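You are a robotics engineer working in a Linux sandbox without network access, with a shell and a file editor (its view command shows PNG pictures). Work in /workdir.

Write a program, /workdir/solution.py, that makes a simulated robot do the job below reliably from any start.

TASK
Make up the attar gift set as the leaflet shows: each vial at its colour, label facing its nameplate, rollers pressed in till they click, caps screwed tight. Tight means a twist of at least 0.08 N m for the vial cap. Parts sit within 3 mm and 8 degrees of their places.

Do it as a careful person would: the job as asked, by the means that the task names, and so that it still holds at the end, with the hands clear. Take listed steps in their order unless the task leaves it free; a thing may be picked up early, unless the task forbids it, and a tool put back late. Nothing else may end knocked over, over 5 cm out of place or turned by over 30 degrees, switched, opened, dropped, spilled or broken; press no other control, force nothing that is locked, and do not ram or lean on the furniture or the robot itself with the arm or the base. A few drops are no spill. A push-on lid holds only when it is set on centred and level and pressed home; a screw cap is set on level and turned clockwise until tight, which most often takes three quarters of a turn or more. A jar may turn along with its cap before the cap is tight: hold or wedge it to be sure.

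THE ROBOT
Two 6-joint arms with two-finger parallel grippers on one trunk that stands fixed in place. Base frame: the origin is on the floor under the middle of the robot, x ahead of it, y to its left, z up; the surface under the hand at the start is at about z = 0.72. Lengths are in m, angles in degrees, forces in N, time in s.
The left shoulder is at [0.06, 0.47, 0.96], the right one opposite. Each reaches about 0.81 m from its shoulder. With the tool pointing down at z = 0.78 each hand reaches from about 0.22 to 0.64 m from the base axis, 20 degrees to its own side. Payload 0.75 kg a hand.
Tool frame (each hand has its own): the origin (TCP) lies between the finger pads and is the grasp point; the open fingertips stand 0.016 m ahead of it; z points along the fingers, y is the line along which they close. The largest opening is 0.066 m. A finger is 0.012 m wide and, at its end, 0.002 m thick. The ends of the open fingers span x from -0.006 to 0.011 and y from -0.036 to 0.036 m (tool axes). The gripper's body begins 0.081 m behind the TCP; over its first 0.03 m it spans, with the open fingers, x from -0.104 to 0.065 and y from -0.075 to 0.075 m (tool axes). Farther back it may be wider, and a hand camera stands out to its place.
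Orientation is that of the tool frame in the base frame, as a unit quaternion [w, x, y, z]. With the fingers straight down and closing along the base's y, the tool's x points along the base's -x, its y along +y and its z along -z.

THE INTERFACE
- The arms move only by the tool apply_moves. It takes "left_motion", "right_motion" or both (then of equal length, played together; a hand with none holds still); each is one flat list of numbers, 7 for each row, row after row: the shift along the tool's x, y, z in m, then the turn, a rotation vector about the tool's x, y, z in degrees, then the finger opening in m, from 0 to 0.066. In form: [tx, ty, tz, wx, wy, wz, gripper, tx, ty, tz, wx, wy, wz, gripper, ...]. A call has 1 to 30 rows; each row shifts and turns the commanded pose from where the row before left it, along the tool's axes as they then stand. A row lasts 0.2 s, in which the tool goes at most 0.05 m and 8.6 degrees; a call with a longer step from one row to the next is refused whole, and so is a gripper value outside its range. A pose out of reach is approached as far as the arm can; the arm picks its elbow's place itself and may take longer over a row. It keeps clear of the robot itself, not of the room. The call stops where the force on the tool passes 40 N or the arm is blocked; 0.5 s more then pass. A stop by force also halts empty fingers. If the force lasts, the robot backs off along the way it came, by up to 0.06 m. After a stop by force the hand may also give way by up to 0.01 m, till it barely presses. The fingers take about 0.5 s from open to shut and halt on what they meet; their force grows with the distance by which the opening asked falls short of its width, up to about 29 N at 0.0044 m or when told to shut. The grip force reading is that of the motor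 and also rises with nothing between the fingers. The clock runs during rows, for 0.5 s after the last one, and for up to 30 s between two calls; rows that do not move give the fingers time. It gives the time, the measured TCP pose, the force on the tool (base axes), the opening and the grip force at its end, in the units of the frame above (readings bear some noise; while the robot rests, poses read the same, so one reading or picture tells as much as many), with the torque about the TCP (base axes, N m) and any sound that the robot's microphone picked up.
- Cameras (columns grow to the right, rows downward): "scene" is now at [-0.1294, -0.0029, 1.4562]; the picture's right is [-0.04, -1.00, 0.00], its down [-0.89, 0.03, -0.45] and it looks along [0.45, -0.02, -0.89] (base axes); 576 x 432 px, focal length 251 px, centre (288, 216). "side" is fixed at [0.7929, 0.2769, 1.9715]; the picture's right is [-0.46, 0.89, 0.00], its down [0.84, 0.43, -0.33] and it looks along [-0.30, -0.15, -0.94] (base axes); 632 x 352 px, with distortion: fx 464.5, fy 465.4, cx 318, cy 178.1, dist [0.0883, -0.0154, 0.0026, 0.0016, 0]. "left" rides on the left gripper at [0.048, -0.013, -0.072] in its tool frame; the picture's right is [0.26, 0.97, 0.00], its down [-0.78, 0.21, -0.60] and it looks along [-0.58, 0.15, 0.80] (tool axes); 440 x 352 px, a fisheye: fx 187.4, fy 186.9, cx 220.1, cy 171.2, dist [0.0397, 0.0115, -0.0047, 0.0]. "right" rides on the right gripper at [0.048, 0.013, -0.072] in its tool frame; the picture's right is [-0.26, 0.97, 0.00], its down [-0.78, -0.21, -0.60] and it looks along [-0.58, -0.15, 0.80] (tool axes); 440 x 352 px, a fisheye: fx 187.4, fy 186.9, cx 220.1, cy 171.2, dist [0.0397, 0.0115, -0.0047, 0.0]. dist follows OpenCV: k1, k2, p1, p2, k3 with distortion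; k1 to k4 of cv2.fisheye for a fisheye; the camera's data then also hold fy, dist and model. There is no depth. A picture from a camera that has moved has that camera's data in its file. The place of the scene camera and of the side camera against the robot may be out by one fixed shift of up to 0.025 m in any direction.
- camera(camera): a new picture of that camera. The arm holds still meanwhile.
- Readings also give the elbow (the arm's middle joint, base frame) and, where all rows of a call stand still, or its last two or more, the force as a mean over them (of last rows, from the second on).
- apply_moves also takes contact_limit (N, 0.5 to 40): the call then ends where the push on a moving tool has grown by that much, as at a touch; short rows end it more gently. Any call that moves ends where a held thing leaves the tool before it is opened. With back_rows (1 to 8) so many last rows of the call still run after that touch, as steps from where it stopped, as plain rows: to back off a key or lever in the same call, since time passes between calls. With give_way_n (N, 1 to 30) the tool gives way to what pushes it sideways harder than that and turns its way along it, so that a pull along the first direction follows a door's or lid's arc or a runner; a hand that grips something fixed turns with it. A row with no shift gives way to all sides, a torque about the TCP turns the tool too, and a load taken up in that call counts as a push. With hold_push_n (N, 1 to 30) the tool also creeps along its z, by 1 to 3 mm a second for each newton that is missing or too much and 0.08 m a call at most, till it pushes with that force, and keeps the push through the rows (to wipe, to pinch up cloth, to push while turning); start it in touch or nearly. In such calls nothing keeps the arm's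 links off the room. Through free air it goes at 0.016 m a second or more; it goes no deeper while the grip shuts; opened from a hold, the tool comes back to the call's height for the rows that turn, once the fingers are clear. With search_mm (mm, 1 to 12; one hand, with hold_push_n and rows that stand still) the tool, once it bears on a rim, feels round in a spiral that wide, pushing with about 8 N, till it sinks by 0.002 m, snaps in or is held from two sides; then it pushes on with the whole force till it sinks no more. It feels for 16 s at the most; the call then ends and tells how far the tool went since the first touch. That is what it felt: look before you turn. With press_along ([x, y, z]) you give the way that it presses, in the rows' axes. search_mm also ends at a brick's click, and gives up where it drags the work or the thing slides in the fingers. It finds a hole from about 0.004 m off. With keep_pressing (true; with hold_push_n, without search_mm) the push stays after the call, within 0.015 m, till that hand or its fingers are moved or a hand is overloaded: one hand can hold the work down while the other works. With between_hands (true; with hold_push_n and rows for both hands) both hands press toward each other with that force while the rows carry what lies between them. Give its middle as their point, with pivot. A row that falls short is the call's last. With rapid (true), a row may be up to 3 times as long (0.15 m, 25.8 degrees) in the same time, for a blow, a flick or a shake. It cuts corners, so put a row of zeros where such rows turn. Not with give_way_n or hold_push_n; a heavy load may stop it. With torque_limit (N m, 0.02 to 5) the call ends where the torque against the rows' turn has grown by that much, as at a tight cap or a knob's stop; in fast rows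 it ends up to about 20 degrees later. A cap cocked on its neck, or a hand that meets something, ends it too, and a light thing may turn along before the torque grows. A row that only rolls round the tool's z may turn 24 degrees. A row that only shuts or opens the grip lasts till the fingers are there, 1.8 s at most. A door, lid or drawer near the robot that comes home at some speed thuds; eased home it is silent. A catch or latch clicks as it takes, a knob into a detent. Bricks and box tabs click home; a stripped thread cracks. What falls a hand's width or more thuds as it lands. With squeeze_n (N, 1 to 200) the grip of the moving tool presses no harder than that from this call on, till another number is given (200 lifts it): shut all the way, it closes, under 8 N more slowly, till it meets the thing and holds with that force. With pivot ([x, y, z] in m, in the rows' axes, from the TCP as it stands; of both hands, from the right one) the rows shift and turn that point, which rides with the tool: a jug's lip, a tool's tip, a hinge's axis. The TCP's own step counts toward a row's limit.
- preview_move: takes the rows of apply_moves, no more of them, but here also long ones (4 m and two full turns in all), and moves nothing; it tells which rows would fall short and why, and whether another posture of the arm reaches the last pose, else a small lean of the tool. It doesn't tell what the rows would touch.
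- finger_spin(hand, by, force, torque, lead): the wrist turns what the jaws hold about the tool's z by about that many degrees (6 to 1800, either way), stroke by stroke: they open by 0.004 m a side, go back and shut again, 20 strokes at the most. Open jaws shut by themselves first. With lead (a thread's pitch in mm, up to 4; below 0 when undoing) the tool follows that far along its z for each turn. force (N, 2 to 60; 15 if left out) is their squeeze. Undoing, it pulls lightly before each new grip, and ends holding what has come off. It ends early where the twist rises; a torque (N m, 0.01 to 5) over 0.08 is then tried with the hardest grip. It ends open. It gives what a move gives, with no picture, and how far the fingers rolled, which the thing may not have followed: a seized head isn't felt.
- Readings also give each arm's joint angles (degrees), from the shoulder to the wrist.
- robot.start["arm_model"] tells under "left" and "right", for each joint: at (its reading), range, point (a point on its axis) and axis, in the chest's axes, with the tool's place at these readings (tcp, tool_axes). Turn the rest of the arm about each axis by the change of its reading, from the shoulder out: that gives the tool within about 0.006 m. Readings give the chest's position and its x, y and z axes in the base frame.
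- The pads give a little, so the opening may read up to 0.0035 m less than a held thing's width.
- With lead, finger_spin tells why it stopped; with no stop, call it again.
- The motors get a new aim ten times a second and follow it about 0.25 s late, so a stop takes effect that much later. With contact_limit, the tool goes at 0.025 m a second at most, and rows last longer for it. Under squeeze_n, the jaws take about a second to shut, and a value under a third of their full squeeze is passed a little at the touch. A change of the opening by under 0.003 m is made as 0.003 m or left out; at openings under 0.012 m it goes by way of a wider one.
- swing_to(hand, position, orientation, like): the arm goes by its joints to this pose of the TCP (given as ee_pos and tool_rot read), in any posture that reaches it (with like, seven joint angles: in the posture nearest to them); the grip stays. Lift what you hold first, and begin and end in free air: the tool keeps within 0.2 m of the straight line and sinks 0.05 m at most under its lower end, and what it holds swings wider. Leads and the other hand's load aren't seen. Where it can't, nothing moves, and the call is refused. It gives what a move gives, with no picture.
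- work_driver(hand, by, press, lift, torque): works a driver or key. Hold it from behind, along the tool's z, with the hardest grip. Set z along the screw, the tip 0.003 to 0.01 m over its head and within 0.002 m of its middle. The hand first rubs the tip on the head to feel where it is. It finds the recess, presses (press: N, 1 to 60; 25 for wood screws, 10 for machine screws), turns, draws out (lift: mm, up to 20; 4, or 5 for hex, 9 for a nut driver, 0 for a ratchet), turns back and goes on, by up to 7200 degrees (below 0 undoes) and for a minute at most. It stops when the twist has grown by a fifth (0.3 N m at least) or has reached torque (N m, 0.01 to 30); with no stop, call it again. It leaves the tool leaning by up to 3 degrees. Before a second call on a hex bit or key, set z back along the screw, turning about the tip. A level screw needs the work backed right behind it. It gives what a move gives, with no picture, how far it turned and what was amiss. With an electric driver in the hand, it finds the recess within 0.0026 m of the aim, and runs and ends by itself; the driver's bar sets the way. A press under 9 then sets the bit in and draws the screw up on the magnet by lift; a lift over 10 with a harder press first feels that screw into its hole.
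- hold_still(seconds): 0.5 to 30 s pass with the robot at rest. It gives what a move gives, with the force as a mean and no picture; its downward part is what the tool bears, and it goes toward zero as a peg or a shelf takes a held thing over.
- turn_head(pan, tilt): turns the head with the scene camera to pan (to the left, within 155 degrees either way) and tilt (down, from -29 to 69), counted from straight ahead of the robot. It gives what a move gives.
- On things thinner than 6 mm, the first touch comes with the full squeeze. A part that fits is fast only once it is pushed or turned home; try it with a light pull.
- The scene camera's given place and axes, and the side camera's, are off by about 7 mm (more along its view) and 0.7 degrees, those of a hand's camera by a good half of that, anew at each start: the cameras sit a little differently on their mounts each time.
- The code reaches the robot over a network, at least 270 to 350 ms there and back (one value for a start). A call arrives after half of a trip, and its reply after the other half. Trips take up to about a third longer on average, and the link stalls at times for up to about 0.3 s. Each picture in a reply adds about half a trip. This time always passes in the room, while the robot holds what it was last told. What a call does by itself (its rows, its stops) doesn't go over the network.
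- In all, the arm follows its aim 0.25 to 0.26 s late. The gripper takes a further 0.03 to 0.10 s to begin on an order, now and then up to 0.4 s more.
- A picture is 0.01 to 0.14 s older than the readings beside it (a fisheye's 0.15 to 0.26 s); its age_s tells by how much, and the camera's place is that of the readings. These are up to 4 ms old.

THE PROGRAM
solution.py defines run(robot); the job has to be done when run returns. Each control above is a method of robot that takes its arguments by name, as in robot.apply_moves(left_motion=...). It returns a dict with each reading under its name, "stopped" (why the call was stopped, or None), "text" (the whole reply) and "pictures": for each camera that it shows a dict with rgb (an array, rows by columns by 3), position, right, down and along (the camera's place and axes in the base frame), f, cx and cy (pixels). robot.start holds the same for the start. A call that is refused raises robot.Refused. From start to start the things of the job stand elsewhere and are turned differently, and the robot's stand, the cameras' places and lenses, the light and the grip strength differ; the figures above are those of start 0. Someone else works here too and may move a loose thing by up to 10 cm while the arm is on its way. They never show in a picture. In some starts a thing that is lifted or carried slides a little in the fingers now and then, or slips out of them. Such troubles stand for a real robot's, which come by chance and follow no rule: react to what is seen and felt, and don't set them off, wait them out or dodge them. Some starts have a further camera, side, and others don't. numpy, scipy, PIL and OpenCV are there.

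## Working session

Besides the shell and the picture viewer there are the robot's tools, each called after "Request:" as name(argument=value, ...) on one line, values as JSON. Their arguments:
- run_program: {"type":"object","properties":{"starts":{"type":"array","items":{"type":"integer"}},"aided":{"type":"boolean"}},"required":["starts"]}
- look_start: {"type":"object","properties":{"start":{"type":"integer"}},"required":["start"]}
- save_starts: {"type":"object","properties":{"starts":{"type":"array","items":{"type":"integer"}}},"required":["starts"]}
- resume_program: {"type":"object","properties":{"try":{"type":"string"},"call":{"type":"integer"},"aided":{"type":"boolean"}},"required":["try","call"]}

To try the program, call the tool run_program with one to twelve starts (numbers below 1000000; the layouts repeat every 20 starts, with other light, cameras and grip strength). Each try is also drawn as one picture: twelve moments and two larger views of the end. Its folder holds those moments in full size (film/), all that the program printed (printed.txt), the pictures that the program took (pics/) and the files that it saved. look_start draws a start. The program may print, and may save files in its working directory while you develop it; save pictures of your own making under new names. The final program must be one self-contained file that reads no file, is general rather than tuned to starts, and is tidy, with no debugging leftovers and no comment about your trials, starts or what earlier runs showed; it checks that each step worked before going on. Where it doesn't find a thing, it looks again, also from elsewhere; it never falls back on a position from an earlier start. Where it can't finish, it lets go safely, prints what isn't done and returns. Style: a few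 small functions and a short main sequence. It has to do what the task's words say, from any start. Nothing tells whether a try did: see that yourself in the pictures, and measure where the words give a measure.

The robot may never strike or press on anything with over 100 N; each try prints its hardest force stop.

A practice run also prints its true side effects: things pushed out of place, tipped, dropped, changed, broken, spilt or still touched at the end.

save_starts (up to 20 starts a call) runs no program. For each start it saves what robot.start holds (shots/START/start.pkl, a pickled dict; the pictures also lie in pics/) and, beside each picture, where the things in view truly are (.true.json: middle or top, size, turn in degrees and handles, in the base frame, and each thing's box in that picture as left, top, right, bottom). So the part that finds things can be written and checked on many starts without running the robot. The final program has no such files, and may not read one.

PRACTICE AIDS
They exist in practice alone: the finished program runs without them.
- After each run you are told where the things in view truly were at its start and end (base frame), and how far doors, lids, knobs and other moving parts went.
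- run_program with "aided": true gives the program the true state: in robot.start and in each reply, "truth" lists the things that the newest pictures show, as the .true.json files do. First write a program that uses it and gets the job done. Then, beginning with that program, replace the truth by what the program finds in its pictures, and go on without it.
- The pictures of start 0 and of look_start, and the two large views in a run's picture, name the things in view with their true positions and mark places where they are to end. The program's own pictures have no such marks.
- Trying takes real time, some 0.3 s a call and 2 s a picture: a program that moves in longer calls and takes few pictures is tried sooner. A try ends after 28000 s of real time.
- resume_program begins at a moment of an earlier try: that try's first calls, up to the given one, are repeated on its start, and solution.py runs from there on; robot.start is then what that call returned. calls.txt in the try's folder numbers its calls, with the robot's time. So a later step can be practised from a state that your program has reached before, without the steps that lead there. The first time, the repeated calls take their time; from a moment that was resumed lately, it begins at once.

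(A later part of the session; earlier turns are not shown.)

```bash
cd /workdir && cat src/g_plan.py src/h_hands.py
```

```text
# ---------------------------------------------------------------- choosing grasps and places
HOVER = 0.045 * UP


@dataclass(eq=False)
class Grasp:
    """The tool's pose in a thing's frame, the thing's width between the pads and the opening to come with."""
    pose: np.ndarray
    width: float
    opening: float
    dislike: float


def grasps(point, width, depth, pitches, best_pitch=0, arounds=(0,), rolls=(0, 180), dislike=0.0):
    """Grasps that have a point so deep behind the fingertips; all in mm and degrees."""
    return [Grasp(pose(np.array(point) * MM, rot_z(around * DEG) @ rot_y(np.pi - pitch * DEG) @ rot_z(roll * DEG))
                  @ pose((-2.5 * MM, 0, (depth - 16) * MM)), width * MM, (width + room) * MM,
                  dislike + min(((pitch - best_pitch) / 30) ** 2, 3) + (16 - room) / 2)
            for around in arounds for pitch in pitches for roll in rolls for room in (16, 9)]


GRASPS = {vial: grasps((0, 0, 38), 24, 8, (0, 10, 20, 30, 42, 55, 70, 90, 110, 130), arounds=(0, 90, 180, 270))
          for vial in VIALS}
GRASPS[ROLLER] = (grasps((0, 0, 12.5), 14, 3.8, (50, 55, 65, 75, 90, 105, 120, 140), 65)
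                  + grasps((0, 0, 10.5), 21, 3.8, (90,), 90, rolls=(90, 270), dislike=5))
GRASPS[CAP] = (grasps((0, 0, 20), 22.4, 7, (0, 30, 45, 60, 75, 90, 105, 120, 140), 45)
               + grasps((0, 0, 15), 30, 8.5, (90,), 90, rolls=(90, 270), dislike=6))
LEANS = (-24, -16, -8, 0, 8, 16, 24)
STAND_GRASPS = ([grasp for x in (-28, 28) for grasp in grasps((x, 0, -4), 30.5, 7, LEANS, arounds=(90,))]
                + [grasp for x in (-56, 0, 56) for y in (-24.3, 24.3)
                   for grasp in grasps((x, y, -4), 23.3, 7, LEANS, dislike=3 + abs(x) / 10)])


def beyond(excess, scale):
    return (np.maximum(excess, 0) / scale) ** 2


def pointing(T):
    """The level direction in which a tool points; for one that points straight down, toward its camera."""
    return unit((T[:3, 2] + 0.1 * T[:3, 0]) * [1, 1, 0])


def strain(arm, T, opening, blocks, back=0.0, slant=0.1):
    """How awkward it is to come down to a tool pose, maybe from so far back; infinite where it cannot be done."""
    q = reachable(arm.hand, T) if abs(T[2, 1]) < slant and T[2, 2] < -0.2 else None
    above = None if q is None else reachable(arm.hand, shifted(T, HOVER - back * pointing(T)))
    if above is None:
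        return np.inf
    fingers = clearance(apply(T, finger_points(opening)), blocks)
    body = min(clearance(body_points(arm.hand, joints), blocks + [slab(0)]) for joints in (q, above)[:1 + bool(back)])
    if fingers < 0.002 or body < 0.008:
        return np.inf
    return (beyond(60 - q[2] / DEG, 15) + beyond(28 - q[4] / DEG, 10) + (q[3] / DEG / 130) ** 2
            + beyond(abs(q[5]) / DEG - 140, 15) + beyond(0.009 - fingers, 0.004) + beyond(0.025 - body, 0.012))


def stances(kind, T):
    """The poses that are all the same to a round part."""
    return [T] if kind in VIALS else [T @ level_pose(0, 0, turn * DEG) for turn in range(0, 360, 15)]


def holds(bench, kind, T, blocks, back=0.0, shunned=()):
    """The cost and the thing's pose for each arm and grasp that can hold a part at T; some directions may be shunned."""
    def cost(arm, grasp, stance):
        tool = stance @ grasp.pose
        return (strain(arm, tool, grasp.opening, blocks, back, 0.3 if kind in VIALS else 0.1) + grasp.dislike / 2
                + sum(20 * max(pointing(tool) @ direction - 0.75, 0) for direction in shunned))

    poses = stances(kind, T)
    found = {(arm, grasp): min(((cost(arm, grasp, stance), stance) for stance in poses), key=lambda pair: pair[0])
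             for arm in bench.arms for grasp in GRASPS[kind]}
    return {way: hold for way, hold in found.items() if hold[0] < np.inf}


def free_spots(bench, blocks):
    spots = np.mgrid[0.27:0.46:0.06, -0.3:0.36:0.06, TABLE + 0.01:1:1].reshape(3, -1).T
    return spots[(spots[:, 0] > bench.front + 0.045) & (clearance(spots[:, None], blocks) > 0.04)]


def resting_poses(kind, spot, fallen):
    """The poses in which a part may be put down at a spot."""
    rests = [kind.rests["lying"] @ twin for twin in (kind.twins if kind in VIALS and fallen else [pose()] * (kind not in VIALS))]
    rests += [kind.rests["upright"]] * (kind is not ROLLER)
    return [level_pose(*spot[:2], yaw * DEG, TABLE) @ rest for rest in rests for yaw in range(0, 360, 30)]


@dataclass
class Carry:
    cost: float
    arm: Arm = None
    grasp: Grasp = None
    start: np.ndarray = None
    end: np.ndarray = None
    final: bool = False


def cheapest(ways, T, blocks, limit):
    """Of the given holds, the one that costs least if it has to hold the part at T as well."""
    best = limit, None
    for (arm, grasp), (cost, _) in sorted(ways.items(), key=lambda item: item[1][0]):
        if cost < best[0]:
            cost += grasp.dislike / 2 + strain(arm, T @ grasp.pose, grasp.opening, blocks)
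            best = (cost, (arm, grasp)) if cost < best[0] else best
    return best


def plan_carry(bench, part, vial, goal, known):
    """The next carry of a part, if it can be grasped: to its goal, or else to a place for a new grasp."""
    blocks, best, fallen = bench.blocks(part), Carry(45), part.kind in VIALS and part.pose[2, 2] < 0.5
    places = holds(bench, part.kind, goal, bench.blocks(part, vial), 0.055 * (part.kind not in VIALS), bench.approaches[vial])
    places = {way: hold for way, hold in places.items() if part.kind in VIALS or way[1].pose[2, 0] > -0.01}
    for skew in np.array([0, 18, -18, 32, -32]) * DEG:
        picks = holds(bench, part.kind, turned(part.pose, part.middle, skew * UP), blocks)
        if picks:
            break
    for way in picks:
        if known and not skew and way in places and picks[way][0] + places[way][0] < best.cost:
            best = Carry(picks[way][0] + places[way][0], *way, picks[way][1], places[way][1], True)
    raising = {(arm, grasp): (10, None) for arm in bench.arms for grasp in GRASPS[part.kind]
               if fallen and abs(grasp.pose[2, 2] + 0.65) < 0.1}
    for spot in free_spots(bench, blocks):
        detour = 3 + 2 * np.linalg.norm(spot - goal[:3, 3]) + 2 * np.linalg.norm(spot - part.middle)
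        for T in resting_poses(part.kind, spot, fallen):
            first, way = cheapest(picks, T, blocks, best.cost - detour)
            second, onward = cheapest({**raising, **places}, T, blocks, best.cost - detour - first)
            if way and onward:
                best = Carry(detour + first + second, *way, picks[way][1], T)
    return best if best.arm else None


def openness(bench, part, shift, blocks):
    """How well a part would lie for a grasp after a shift: clear of things, near a shoulder and off the table's edge."""
    middle = part.middle + shift
    far = apart(middle, SHOULDER[bench.nearest(middle).hand]) - 0.46
    room = clearance(apply(part.pose, part.kind.hull) + shift, blocks)
    return min(room, 0.025) - 0.5 * max(far, 0) - 3 * max(bench.front + 0.07 - middle[0], 0)


def sweeps(bench, part, shift, blocks):
    """The ways to shift a part with the shut fingertips: cost, arm, first and last pose.

    They go low, or else drag over the rack; from that height they would slide along a roller.
    """
    way, length, found = unit(shift), np.linalg.norm(shift), []
    rear = part.middle + way * ((apply(part.pose, part.kind.hull) - part.middle) @ way).min()
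    levels = [(0.005, 0)] + [(0.016, 0.007)] * bool(part.kind is not ROLLER or abs(way @ part.pose[:3, 2]) < 0.75)
    for (height, dip), arm, turn, lean, flip, gap, aside in itertools.product(
            levels, bench.arms, range(0, 360, 30), (0, 20, 40, 60), (0, 1), (0.013, 0.022, 0.032), (0, -0.004, 0.004)):
        tips = rear - gap * way + aside * np.cross(UP, way)
        tips[2] = part.level + height + 0.0055 * np.sin(lean * DEG)
        first = leaning(tips, heading(way) + turn * DEG, lean * DEG, flip) @ pose((-0.0025, 0, -0.016))
        last = shifted(first, way * (length + 0.5 * gap))
        cost = strain(arm, first, 0, blocks + [part_block(part)]) + 100 * gap + 600 * (abs(aside) + dip)
        if cost < 30:
            found.append((cost + strain(arm, last, 0, blocks), arm, shifted(first, -dip * UP), shifted(last, -dip * UP)))
    return [sweep for sweep in found if sweep[0] < 30]


def plan_sweep(bench, part):
    """The shift that best frees a part which cannot be grasped where it is, and the sweep for it."""
    bench.snags.clear()
    blocks, hull = bench.blocks(part), apply(part.pose, part.kind.hull)
    shifts = [bench.stand[:3, :3] @ rot_z(turn * DEG) @ [length, 0, 0] for turn in range(0, 360, 18) for length in (0.025, 0.05, 0.08)]
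    for shift in sorted(shifts, key=lambda shift: 0.04 * np.linalg.norm(shift) - openness(bench, part, shift, blocks)):
        room = [clearance(hull + share * shift, bench.blocks(*bench.parts)) for share in np.linspace(0, 1, 6)]
        found = sweeps(bench, part, shift, blocks) if min(room) > min(room[0], 0) - 0.002 else []
        if found:
            return shift, *min(found, key=lambda sweep: sweep[0])[1:]
    raise Trouble(f"the {part.kind.name} cannot be reached")


def stand_dislike(bench, T, blocks):
    """How badly a pose of the stand suits both arms' work at its pockets."""
    pockets = apply(T, [(x * MM, 0, 0) for x in POCKET_X.values()])
    left, right = (np.linalg.norm((pockets - SHOULDER[hand])[:, :2], axis=1) for hand in ("left", "right"))
    reach = beyond(np.minimum(left, right).max() - 0.545, 0.012) + beyond(right - 0.57, 0.04).sum() + beyond(left - 0.6, 0.06).sum()
    points = apply(T, STAND_POINTS)
    return reach + beyond(0.03 - clearance(points, blocks), 0.01) + beyond(bench.front + 0.025 - points[:, 0].min(), 0.008)


def stand_grasps(bench):
    """The grasps of the stand, each with what the fingers have to clear: by its walls, or by a vial once it has one."""
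    by_vial = [(replace(grasp, pose=inverse(bench.stand) @ bench.pocket(vial, VIAL_FOOT) @ grasp.pose), bench.blocks(vial))
               for vial in VIALS if bench.stage[vial] for grasp in GRASPS[vial]]
    return by_vial or [(grasp, bench.blocks(bench)) for grasp in STAND_GRASPS]


def slides_freely(now, goal, blocks):
    shift, turn = goal[:3, 3] - now[:3, 3], wrap(heading(goal[:, 0]) - heading(now[:, 0]))
    room = [clearance(apply(shifted(now, share * shift) @ level_pose(0, 0, share * turn), STAND_POINTS), blocks)
            for share in np.linspace(0, 1, 8)]
    return min(room) > min(room[0], 0.006) - 0.001


def plan_stand(bench):
    """A move that brings the stand where the arms can work on it, or None if it is best left where it is."""
    blocks, now = bench.blocks(bench, *VIALS), bench.stand
    picks = {(arm, grasp): grasp.dislike + strain(arm, now @ grasp.pose, grasp.opening, around)
             for arm in bench.arms for grasp, around in stand_grasps(bench)}
    picks = sorted([(cost, way) for way, cost in picks.items() if cost < np.inf], key=lambda pick: pick[0])
    goals = [level_pose(x, y, heading(now[:, 0]) + turn * DEG, STAND_TOP) for x in np.arange(0.28, 0.47, 0.015)
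             for y in np.arange(-0.15, 0.16, 0.015) for turn in range(-90, 91, 15)]
    goals = [(stand_dislike(bench, T, blocks) + np.linalg.norm(to_vector(inverse(now) @ T) * [8, 8, 0, 0, 0, 1]), T)
             for T in goals if clearance(apply(T, STAND_POINTS), blocks) > 0.008]
    if any(bench.stage.values()):
        goals = [(dislike + 20 * (not slides_freely(now, T, blocks)), T) for dislike, T in goals
                 if dislike < 30 and slides_freely(now, T, bench.room)]
    best = Carry(stand_dislike(bench, now, blocks) - 2)
    for dislike, T in sorted(goals, key=lambda goal: goal[0])[:400]:
        for cost, (arm, grasp) in picks:
            if dislike + cost < best.cost:
                total = dislike + cost + strain(arm, T @ grasp.pose, grasp.opening, blocks)
                best = Carry(total, arm, grasp, now, T, True) if total < best.cost else best
    return best if best.arm else None
# ---------------------------------------------------------------- taking, carrying and setting down
PADS = np.array([0.0025, 0, 0.01])
SQUEEZE, INSIDE = 25, 0.0028


def move(arm, T, stride=0.012, touching=False):
    if not arm.line(T, stride, touching):
        raise Trouble("the hand was stopped or lost what it held")


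def come_above(bench, arm, T):
    travel(bench.use(arm), shifted(T, HOVER), bench.blocks() + [slab(0)])


def lower(arm, T):
    """Comes down to a pose where it may touch something, lining up just above it; returns whether the way was free."""
    above = shifted(T, 0.004 * UP)
    move(arm, above)
    arm.settle(above, PADS, level=0.8 * MM, height=0.8 * MM, tries=8)
    if arm.blocked(above):
        return False
    move(arm, T, touching=True)
    return True


def clasp(bench, arm, part, T, grasp):
    """Comes down to a grasp of a part whose pose is T, and grips; a grasp that fails is not tried again."""
    snag = block(T @ grasp.pose, (2, 3), np.array([-0.5, 0.5]) * grasp.opening / MM, (15, 16))
    if not lower(arm, T @ grasp.pose):
        bench.snags.append(snag)
        raise Trouble(f"something is in the fingers' way beside the {part.kind.name}")
    arm.grip(0, SQUEEZE)
    if abs(arm.gap - grasp.width) > 0.004:
        bench.snags.append(snag)
        bench.mistaken.append((part.kind, part.middle))
        let_go(arm)
        raise Trouble(f"the fingers missed the {part.kind.name}")
    bench.snags.clear()


def take(bench, arm, part, T, grasp):
    """Takes a part whose pose is T from the hand's place above it, and lifts it."""
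    clasp(bench, arm, part, T, grasp)
    along_pads = to_vector(inverse(arm.tool @ pose(PADS)) @ T @ grasp.pose @ pose(PADS)) * [1, 0, 1, 0, 1, 0]
    arm.part, arm.held = part, pose(PADS) @ from_vector(along_pads) @ inverse(grasp.pose @ pose(PADS))
    move(arm, shifted(arm.tool, 0.8 * HOVER))


def let_go(arm):
    """Eases the grip, so that a part can settle between the fingers, then opens and rises."""
    width = arm.gap
    for room in (0.004, 0.013):
        arm.grip(min(width + room, OPEN))
    arm.part = None
    arm.line(shifted(arm.tool, HOVER))


def set_down(bench, arm, T, blocks):
    tool = T @ inverse(arm.held)
    travel(arm, shifted(tool, 0.8 * HOVER), blocks + [slab(0)])
    lower(arm, shifted(tool, -0.5 * MM * UP))
    let_go(arm)


def find_in_hand(arm, picture, pieces, rise, tilt):
    """Renews the pose of the upright held part from the hand's picture; it may be off by so many mm and degrees.

    Where its height is not well known, it may also have slid down in the fingers.
    """
    frame = pose(apply(arm.tool, PADS), rot_z(heading(arm.tool[:, 1]) - np.pi / 2))
    within = inverse(frame) @ arm.tool @ arm.held
    pieces = [(apply(within, corners), step, solid) for corners, step, solid in pieces]
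    fits = [fit_outline([picture], pieces, shifted(frame, -slide * MM * UP), (1.5, 0.3, rise, 0.5, tilt, 0.7), (5, 3, 2, 2))
            for slide in ((0, 2, 4, 6, 8) if rise > 0.5 else (0,))]
    fit = max(fits, key=lambda fit: fit.score - 0.035 * abs(fit.pose[2, 3] - frame[2, 3]) / MM)
    if fit.score < 0.4:
        raise Trouble(f"the {arm.part.kind.name} has shifted in the fingers")
    arm.held = inverse(arm.tool) @ fit.pose @ within


def pick_up(bench, part, carry):
    """Looks once more from above the part, and takes it. That slanted look is not trusted along the part's axis."""
    arm, grasp = carry.arm, carry.grasp
    arm.opening = grasp.opening
    come_above(bench, arm, carry.start @ grasp.pose)
    base = pose((*part.middle[:2], part.level))
    again = fit_resting([arm.look()], part.kind, inverse(base) @ part.pose, base, 4)
    if again.score < 0.25:
        raise Trouble(f"the {part.kind.name} has been moved")
    bench.parts.remove(part)
    lengthwise = pose((0, 0, (part.middle - again.middle) @ part.pose[:3, 2]))
    take(bench, arm, part, again.pose @ lengthwise @ inverse(part.pose) @ carry.start, grasp)


def sweep_free(bench, part):
    """Shifts a part that cannot be grasped where it lies, with the shut fingertips."""
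    shift, arm, first, last = plan_sweep(bench, part)
    arm.opening = 0
    come_above(bench, arm, first)
    if lower(arm, first):
        move(arm, last, 0.005, touching=True)
        part.pose = shifted(part.pose, shift)
    move(arm, shifted(arm.tool, HOVER))


def fetch(bench, kind, vial, height):
    """Takes a loose part so that it can go to a height over the vial's pocket, setting it down on the way if need be.

    Returns the arm and the part's pose at that goal, turned to suit the grasp.
    """
    part = bench.loose(kind)
    for _ in range(7):
        known = bench.inspect(part)
        carry = plan_carry(bench, part, vial, bench.pocket(vial, height), known)
        if carry is None:
            sweep_free(bench, part)
            continue
        pick_up(bench, part, carry)
        if carry.final:
            bench.approaches[vial].append(pointing(carry.end @ carry.grasp.pose))
            return carry.arm, carry.end
        set_down(bench, carry.arm, carry.end, bench.blocks())
        part.pose, part.level = carry.end, TABLE
        bench.parts.append(part)
    raise Trouble(f"the {kind.name} could not be grasped the right way")


def tilt_in(arm, rim, corner):
    """Brings the held vial into its pocket corner first; returns whether it got in.

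    rim is the vial's pose with its bottom level with the opening. The corner is dipped in, slid against
    the pocket's corner and led down along it; then the vial comes upright.
    """
    pivot, tip = apply(rim, corner), apply(arm.held, corner)
    out = unit(pivot - rim[:3, 3])
    tilted = turned(rim, pivot, np.cross(UP, out) * 12 * DEG) @ inverse(arm.held)

    def depth():
        return pivot[2] - apply(arm.tool, tip)[2]

    def go(T, aside, down):
        there = apply(arm.tool, tip) + aside * out - down * UP
        move(arm, shifted(T, there - apply(T, tip)), 0.004, touching=True)

    start = shifted(tilted, 0.004 * UP - 0.003 * out)
    move(arm, start)
    arm.settle(start, tip, level=0.6 * MM, tries=10)
    go(tilted, 0, 0.0045 - depth())
    for _ in range(2):
        go(tilted, 0.007, 0.001)
        go(tilted, 0, 0.011 - depth())
        if depth() > 0.0077:
            go(rim @ inverse(arm.held), 0, 0.0175 - depth())
            break
    return depth() > 0.012


def dip_in(arm, rim):
    """Lowers the held roller's stem straight into the neck; returns how deep it got.

    The way down is rehearsed above the rim until the arm repeats it without a miss.
    """
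    def depth():
        return rim[2, 3] - apply(arm.tool, tip)[2]

    tip, T = arm.held[:3, 3], shifted(rim, 0.004 * UP) @ inverse(arm.held)
    out = unit((rim[:3, 3] - SHOULDER[arm.hand]) * [1, 1, 0])
    aside = 0.004 * (out + np.cross(UP, out))
    move(arm, shifted(T, 0.006 * UP))
    for _ in range(6):
        if not arm.glide(0.036 * UP + aside + arm.miss(T, tip)[:3], -aside - 0.01 * UP, -0.026 * UP):
            raise Trouble("the hand was stopped or lost what it held")
        if np.hypot(*arm.miss(T, tip)[:2]) < 0.35 * MM and abs(arm.miss(T, tip)[2]) < 0.002:
            break
    arm.glide((depth() - 0.0055) * UP)
    if 0.001 < depth() < INSIDE:
        arm.glide(-0.004 * UP)
    return depth()


def slip_over(arm, rim):
    """Lowers the held cap over the roller, whose ball guides it; returns whether it got down."""
    for height in (0.0155, 0.009, 0.004, -0.001):
        T = shifted(rim, height * UP) @ inverse(arm.held)
        move(arm, T, 0.006, touching=height < 0.015)
        if height > 0.015:
            arm.settle(T, arm.held[:3, 3], level=0.5 * MM, tries=10)
    return (arm.tool @ arm.held)[2, 3] - rim[2, 3] < 0.004
```

```bash
cd /workdir && cat src/i_steps.py src/z_main.py
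```

```text
# ---------------------------------------------------------------- the steps of the job
STROKE, TWIST, BEARING, PITCH = 150 * DEG, 0.09, 7, 0.002
ROLLER_LOOSE, ROLLER_HOME, CAP_LOOSE = NECK_TOP - 0.007, NECK_TOP - 0.008, NECK_TOP - 0.007
ON_RIM, OFFSETS = (0, 5), ((0, 0), (0, 0), (1.2, 0), (-1.2, 0), (0, 1.2), (0, -1.2), (2.2, 0), (-2.2, 0))


def fit_stand(bench, arm, picture):
    """Renews the stand's pose from a near picture; it may have been pushed by a centimetre."""
    hiding = bench.hiding() + [apply(part.pose, part.kind.hull) for part in bench.parts if part.level > TABLE]
    hiding += [apply(arm.tool @ arm.held, 1.15 * arm.part.kind.hull)] if arm.part else []
    for steps in ((0, -5, 5), (0, -5, 5, -10, 10, -15, 15)):
        fits = [fit_outline([picture], STAND, bench.stand @ level_pose(x * MM, y * MM, 0), (4, 4, 0.5, 0.3, 0.3, 3),
                            (5, 3, 2, 2), hiding) for x in steps for y in steps]
        fit = max(fits, key=lambda fit: fit.count + 8 * (fit is fits[0]))
        if fit.score > 0.65:
            break
    if fit.score < 0.55 or fit.count < 30:
        raise Trouble("the stand is not where it was seen")
    bench.stand = level_pose(*fit.pose[:2, 3], heading(fit.pose[:, 0]), STAND_TOP)


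def look_at_stand(bench, arm):
    picture = look_at(bench.use(arm), bench.stand[:3, 3], (0.17, 0.2, 0.24), bench.blocks() + [slab(0)], lambda sight: -2 * sight[2])
    fit_stand(bench, arm, picture)


def place_stand(bench):
    """Brings the stand to where the hands reach straight down to its pockets; with vials in it, it is slid."""
    carry = None if any(map(bench.on_stand, bench.parts)) else plan_stand(bench)
    if carry is None:
        return
    arm, grasp = carry.arm, carry.grasp
    look_at_stand(bench, arm)
    arm.opening = min(grasp.opening, grasp.width + 0.013)
    come_above(bench, arm, bench.stand @ grasp.pose)
    fit_stand(bench, arm, arm.look())
    stand, bench.stand = Part(STAND_KIND, bench.stand), carry.end
    if any(bench.stage.values()):
        clasp(bench, arm, stand, stand.pose, grasp)
        move(arm, carry.end @ grasp.pose, 0.008, touching=True)
        let_go(arm)
    else:
        take(bench, arm, stand, stand.pose, grasp)
        set_down(bench, arm, carry.end, bench.blocks(bench))
    look_at_stand(bench, arm)


def is_seated(bench, part):
    """Whether a vial that was lost has dropped into its own pocket, the right way round."""
    def near(angle):
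        gap = to_vector(inverse(bench.pocket(part.kind, VIAL_FOOT)) @ part.pose)
        return np.linalg.norm(gap[:3]) < 0.004 and np.linalg.norm(gap[3:]) < angle

    return near(np.inf) and bench.inspect(part) and near(8 * DEG)


def seat_vial(bench, vial):
    if is_seated(bench, bench.loose(vial)):
        return bench.parts.remove(bench.loose(vial))
    arm, _ = fetch(bench, vial, vial, -0.003)
    for _ in range(6):
        travel(arm, bench.pocket(vial, 0.024) @ inverse(arm.held), bench.blocks() + [slab(0)])
        picture = arm.look()
        find_in_hand(arm, picture, vial.pieces + [(ring + 0.06 * UP, step, False) for ring, step, _ in NECK], 1.5, 3)
        fit_stand(bench, arm, picture)
        corner = np.sign(apply(inverse(bench.pocket(vial)), SHOULDER[arm.hand])) * [0.012, 0.012, 0]
        if tilt_in(arm, bench.pocket(vial), corner):
            return let_go(arm)
        move(arm, shifted(arm.tool, 0.025 * UP))
    raise Trouble(f"the {vial.name} vial does not go into its pocket")


def find_on_axis(picture, pieces, T, spread):
    """Finds an upright round thing at T's height, within some mm of T; returns its pose and the fit's score."""
    starts = [shifted(T, np.array([x, y, 0]) * spread * MM) for x in (0, -1, 1) for y in (0, -1, 1)]
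    fits = [fit_outline([picture], pieces, start, (spread, spread, 0.2, 0.1, 0.1, 0.1), (4, 3, 2, 2)) for start in starts]
    fit = max(fits, key=lambda fit: fit.score - 0.03 * np.linalg.norm((fit.pose - T)[:2, 3]) / MM)
    return shifted(T, (fit.pose - T)[:3, 3] * [1, 1, 0]), fit.score


def sight_neck(bench, arm, vial, goal, rise, offset):
    """Stops short of the neck with the held part, finds both in one picture and comes above the neck.

    Returns the part's pose on the rim, with an offset in mm ahead and to the left of the hand.
    """
    kind, tool = arm.part.kind, shifted(goal, 0.028 * UP) @ inverse(arm.held)
    ahead, eye = pointing(tool), apply(tool, arm.mount[:3, 3]) - goal[:3, 3]
    brim = kind.radius * ahead + (0.024 + kind.length) * UP
    hidden = (eye + (brim - eye) * eye[2] / (eye - brim)[2]) @ ahead
    travel(arm, shifted(tool, -max(3 * kind.radius + 0.024, hidden + 0.01) * ahead), bench.blocks() + [slab(0)])
    picture = arm.look()
    top, pieces, height = (ROLLER_TOP, NECK, NECK_TOP) if kind is ROLLER else (CAP_TOP, ROLLER_TOP, ROLLER_HOME)
    find_in_hand(arm, picture, top, rise, 1.2)
    fit_stand(bench, arm, picture)
    neck, score = find_on_axis(picture, pieces, bench.pocket(vial, height), 1.5)
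    if score < 0.5:
        raise Trouble(f"the {vial.name} vial's neck is not where it should be")
    place = neck[:3, 3] + (offset[0] * ahead + offset[1] * np.cross(UP, ahead)) * MM
    rim = pose((*place[:2], STAND_TOP + NECK_TOP), goal[:3, :3])
    move(arm, shifted(rim, 0.022 * UP) @ inverse(arm.held))
    return rim


def set_roller(bench, vial):
    """Sets a roller loosely into the neck. It first touches the rim on purpose, to feel how high that is."""
    arm, goal = fetch(bench, ROLLER, vial, NECK_TOP - 0.004)
    for count, offset in enumerate((ON_RIM,) + OFFSETS):
        depth = dip_in(arm, sight_neck(bench, arm, vial, goal, 0.2 if count else 0.6, offset))
        if count and depth > INSIDE:
            return let_go(arm)
        arm.held = inverse(arm.tool) @ shifted(arm.tool @ arm.held, (min(depth, 0.0005) if count else depth) * UP)
        move(arm, shifted(arm.tool, 0.025 * UP))
    raise Trouble(f"the roller does not find the {vial.name} vial's neck")


def set_cap(bench, vial):
    arm, goal = fetch(bench, CAP, vial, NECK_TOP - 0.004)
    for offset in OFFSETS[:5]:
        if slip_over(arm, sight_neck(bench, arm, vial, goal, 1.5, offset)):
            return let_go(arm)
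        move(arm, shifted(arm.tool, 0.025 * UP))
    raise Trouble(f"the cap does not go over the {vial.name} vial's roller")


def come_upright(bench, vial, height, opening, rolls):
    """Brings the better arm straight above the vial; returns it and its pose with the fingertips so high over the rim."""
    above, options = leaning(bench.pocket(vial, NECK_TOP + height + 0.016)[:3, 3], 0, 0), []
    for arm, roll in itertools.product(bench.arms, rolls):
        q = solve_joints(arm.hand, above)
        if q is not None:
            T = forward(arm.hand, np.r_[q[:5], roll * DEG])
            options.append((strain(arm, T, opening, bench.blocks(vial)), arm, T))
    cost, arm, T = min(options, key=lambda option: option[0], default=(np.inf, None, None))
    if cost == np.inf:
        raise Trouble(f"the {vial.name} vial is out of reach")
    arm.opening = opening
    come_above(bench, arm, T)
    return arm, T


def over(T, thing, x=0.0):
    """The tool pose T shifted on its level, so that an upright thing lies at that x of the tool."""
    return shifted(T, (thing[:3, 3] - apply(T, (x, 0, 0))) * [1, 1, 0])


def right_up(bench, vial):
    """Stands up what leans on the neck, by nearly closing the fingers round it from several sides."""
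    for roll in (-45, 45, -45):
        arm, T = come_upright(bench, vial, 0.003, 0.05, [roll])
        lower(arm, over(T, bench.pocket(vial), PADS[0]))
        for opening in (0.024, 0.017, 0.05):
            arm.grip(opening, 5)
        move(arm, shifted(T, HOVER))


def press_roller(bench, vial):
    """Presses on the roller's ball with nearly shut fingertips until it clicks."""
    def clicked():
        return any("snap" in sound for sound in bench.sounds[vial])

    for _ in range(3):
        arm, T = come_upright(bench, vial, 0.0135, 0.004, (0, -45, 45, -90, 90))
        picture = arm.look()
        fit_stand(bench, arm, picture)
        roller, score = find_on_axis(picture, ROLLER_TOP, bench.pocket(vial, ROLLER_LOOSE), 1.5)
        ball = np.median(picture.sample(picture.light, apply(roller, lathe((1, 17), (2.5, 17)))), 0)
        if score > 0.55 and ball.min() > 0.39 * ball.max():
            lower(arm, over(T, roller, PADS[0]))
            for _ in range(10):
                if clicked() or not arm.push(5) or arm.load > 35:
                    break
            arm.line(shifted(T, HOVER))
            if clicked():
                return
        elif score > 0.55:
            break
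        right_up(bench, vial)
    bench.stage[vial] = SEATED
    raise Trouble(f"no roller clicks into the {vial.name} vial")


def turn_cap(bench, arm, vial):
    """One clockwise stroke, bearing down so that the stand does not turn along; returns how far the cap went."""
    arm.grip(0)
    if abs(arm.gap - 2 * CAP.radius) > 0.003:
        let_go(arm)
        bench.stage[vial] = CLICKED
        raise Trouble(f"no cap stands on the {vial.name} vial")
    move(arm, shifted(arm.tool, -0.002 * UP), touching=True)
    arm.push(BEARING)
    angle = arm.twist(STROKE, TWIST)
    arm.relax()
    arm.grip(0.036)
    return angle


def screw_cap(bench, vial):
    """Screws the cap down until the twist stops two strokes in a row at the same place."""
    arm, T = come_upright(bench, vial, 0.004, 0.036, [-STROKE / 2 / DEG])
    strokes = []
    for _ in range(12):
        picture, sunk = arm.look(), min(sum(strokes) / (2 * np.pi) * PITCH, 0.005)
        fit_stand(bench, arm, picture)
        cap, score = find_on_axis(picture, CAP_TOP, bench.pocket(vial, CAP_LOOSE - sunk), 1.5)
        T = over(T, cap if score > 0.55 else bench.pocket(vial), 0.7 * MM)
        move(arm, T)
        arm.settle(T, PADS, level=0.7 * MM, tries=6)
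        strokes.append(turn_cap(bench, arm, vial))
        if len(strokes) > 1 and strokes[-2] < STROKE - 4 * DEG and strokes[-1] < 45 * DEG:
            return move(arm, shifted(arm.tool, HOVER))
        move(arm, T)
    raise Trouble(f"the {vial.name} vial's cap does not get tight")


def put_away(bench, arm):
    """Puts what the hand holds on the nearest free place."""
    kind, T = arm.part.kind, arm.tool @ arm.held
    if kind is STAND_KIND:
        return set_down(bench, arm, level_pose(*T[:2, 3], heading(T[:, 0]), STAND_TOP), bench.room)
    ways, blocks = {(arm, Grasp(inverse(arm.held), arm.gap, arm.gap + 0.013, 0)): (0, None)}, bench.blocks()
    places = [place for spot in free_spots(bench, blocks) for place in resting_poses(kind, spot, True)]
    costs = [cheapest(ways, place, blocks, 100)[0] + 5 * apart(place[:, 3], T[:, 3]) - 5 * place[2, 2] * (kind in VIALS)
             for place in places]
    set_down(bench, arm, places[np.argmin(costs)], blocks)


def free_hands(bench):
    """Lifts the hands and puts what they still hold on the table."""
    for arm in bench.arms:
        if not arm.part and arm.opening < arm.gap - 0.002:
            arm.relax()
            let_go(arm)
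        raised = shifted(arm.tool, 0.03 * UP)
        if raised[2, 3] < TABLE + 0.14 and reachable(arm.hand, raised) is not None:
            arm.line(raised)
        if arm.part and arm.gap > 0.006:
            put_away(bench, arm)
        arm.part = None


def look_around(bench):
    for arm in bench.arms:
        arm.opening = OPEN
    bench.stand = find_stand(bench.use(bench.arms[0]))
    look_at_stand(bench, bench.arms[0])
    bench.survey()


def may_be_in_place(bench, vial):
    """Whether a roller or cap that gave trouble may be on the vial after all: it was lost there, or it cannot be found."""
    lost_there = any(arm.part and arm.gap < 0.006 and apart((arm.tool @ arm.held)[:, 3], bench.pocket(vial)[:, 3]) < 0.015
                     for arm in bench.arms)
    return bench.stage[vial] in (SEATED, CLICKED) and (lost_there or bench.tries[vial] % 3 == 0)


def next_step(bench):
    """Does what comes next: the vials first, then the rollers, then the caps.

    A vial that gave trouble waits its turn, unless it lies in the others' way. Pressing and screwing find out
    for themselves whether their part is there.
    """
    in_the_way = [part.kind for part in bench.parts if bench.on_stand(part)]
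    vial = min(VIALS, key=lambda vial: ((bench.stage[vial] + 1) // 2, vial not in in_the_way, bench.tries[vial]))
    stage = bench.stage[vial]
    bench.tries[vial] += 1
    for arm in bench.arms:
        arm.sounds = bench.sounds[vial]
    try:
        (seat_vial, set_roller, press_roller, set_cap, screw_cap)[stage](bench, vial)
    except Trouble:
        if bench.stage[vial] == stage and may_be_in_place(bench, vial):
            bench.stage[vial] += 1
        raise
    bench.stage[vial], bench.tries[vial], bench.approaches[vial] = stage + 1, 0, []
# ---------------------------------------------------------------- the main sequence
ATTEMPTS = 25
MISSING = ("is not in the stand", "has no roller", "has a loose roller", "has no cap", "has a loose cap")


def make_up_set(bench):
    """Works from whatever state the table is in to the finished set."""
    free_hands(bench)
    if bench.stand is None:
        bench.stand = calibrate(bench.arms)
    look_around(bench)
    place_stand(bench)
    while min(bench.stage.values()) < TIGHT:
        next_step(bench)


def withdraw(bench):
    free_hands(bench)
    for arm in bench.arms:
        park(arm)


def persist(robot, bench, task, attempts):
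    for _ in range(attempts):
        try:
            return task(bench)
        except (Trouble, robot.Refused, ValueError, IndexError, cv2.error) as trouble:
            print(f"Setback: {trouble}.")


def run(robot):
    bench = Bench(robot)
    persist(robot, bench, make_up_set, ATTEMPTS)
    persist(robot, bench, withdraw, 3)
    for vial, stage in bench.stage.items():
        print(f"The {vial.name} vial is finished." if stage == TIGHT else f"Not done: the {vial.name} vial {MISSING[stage]}.")
```

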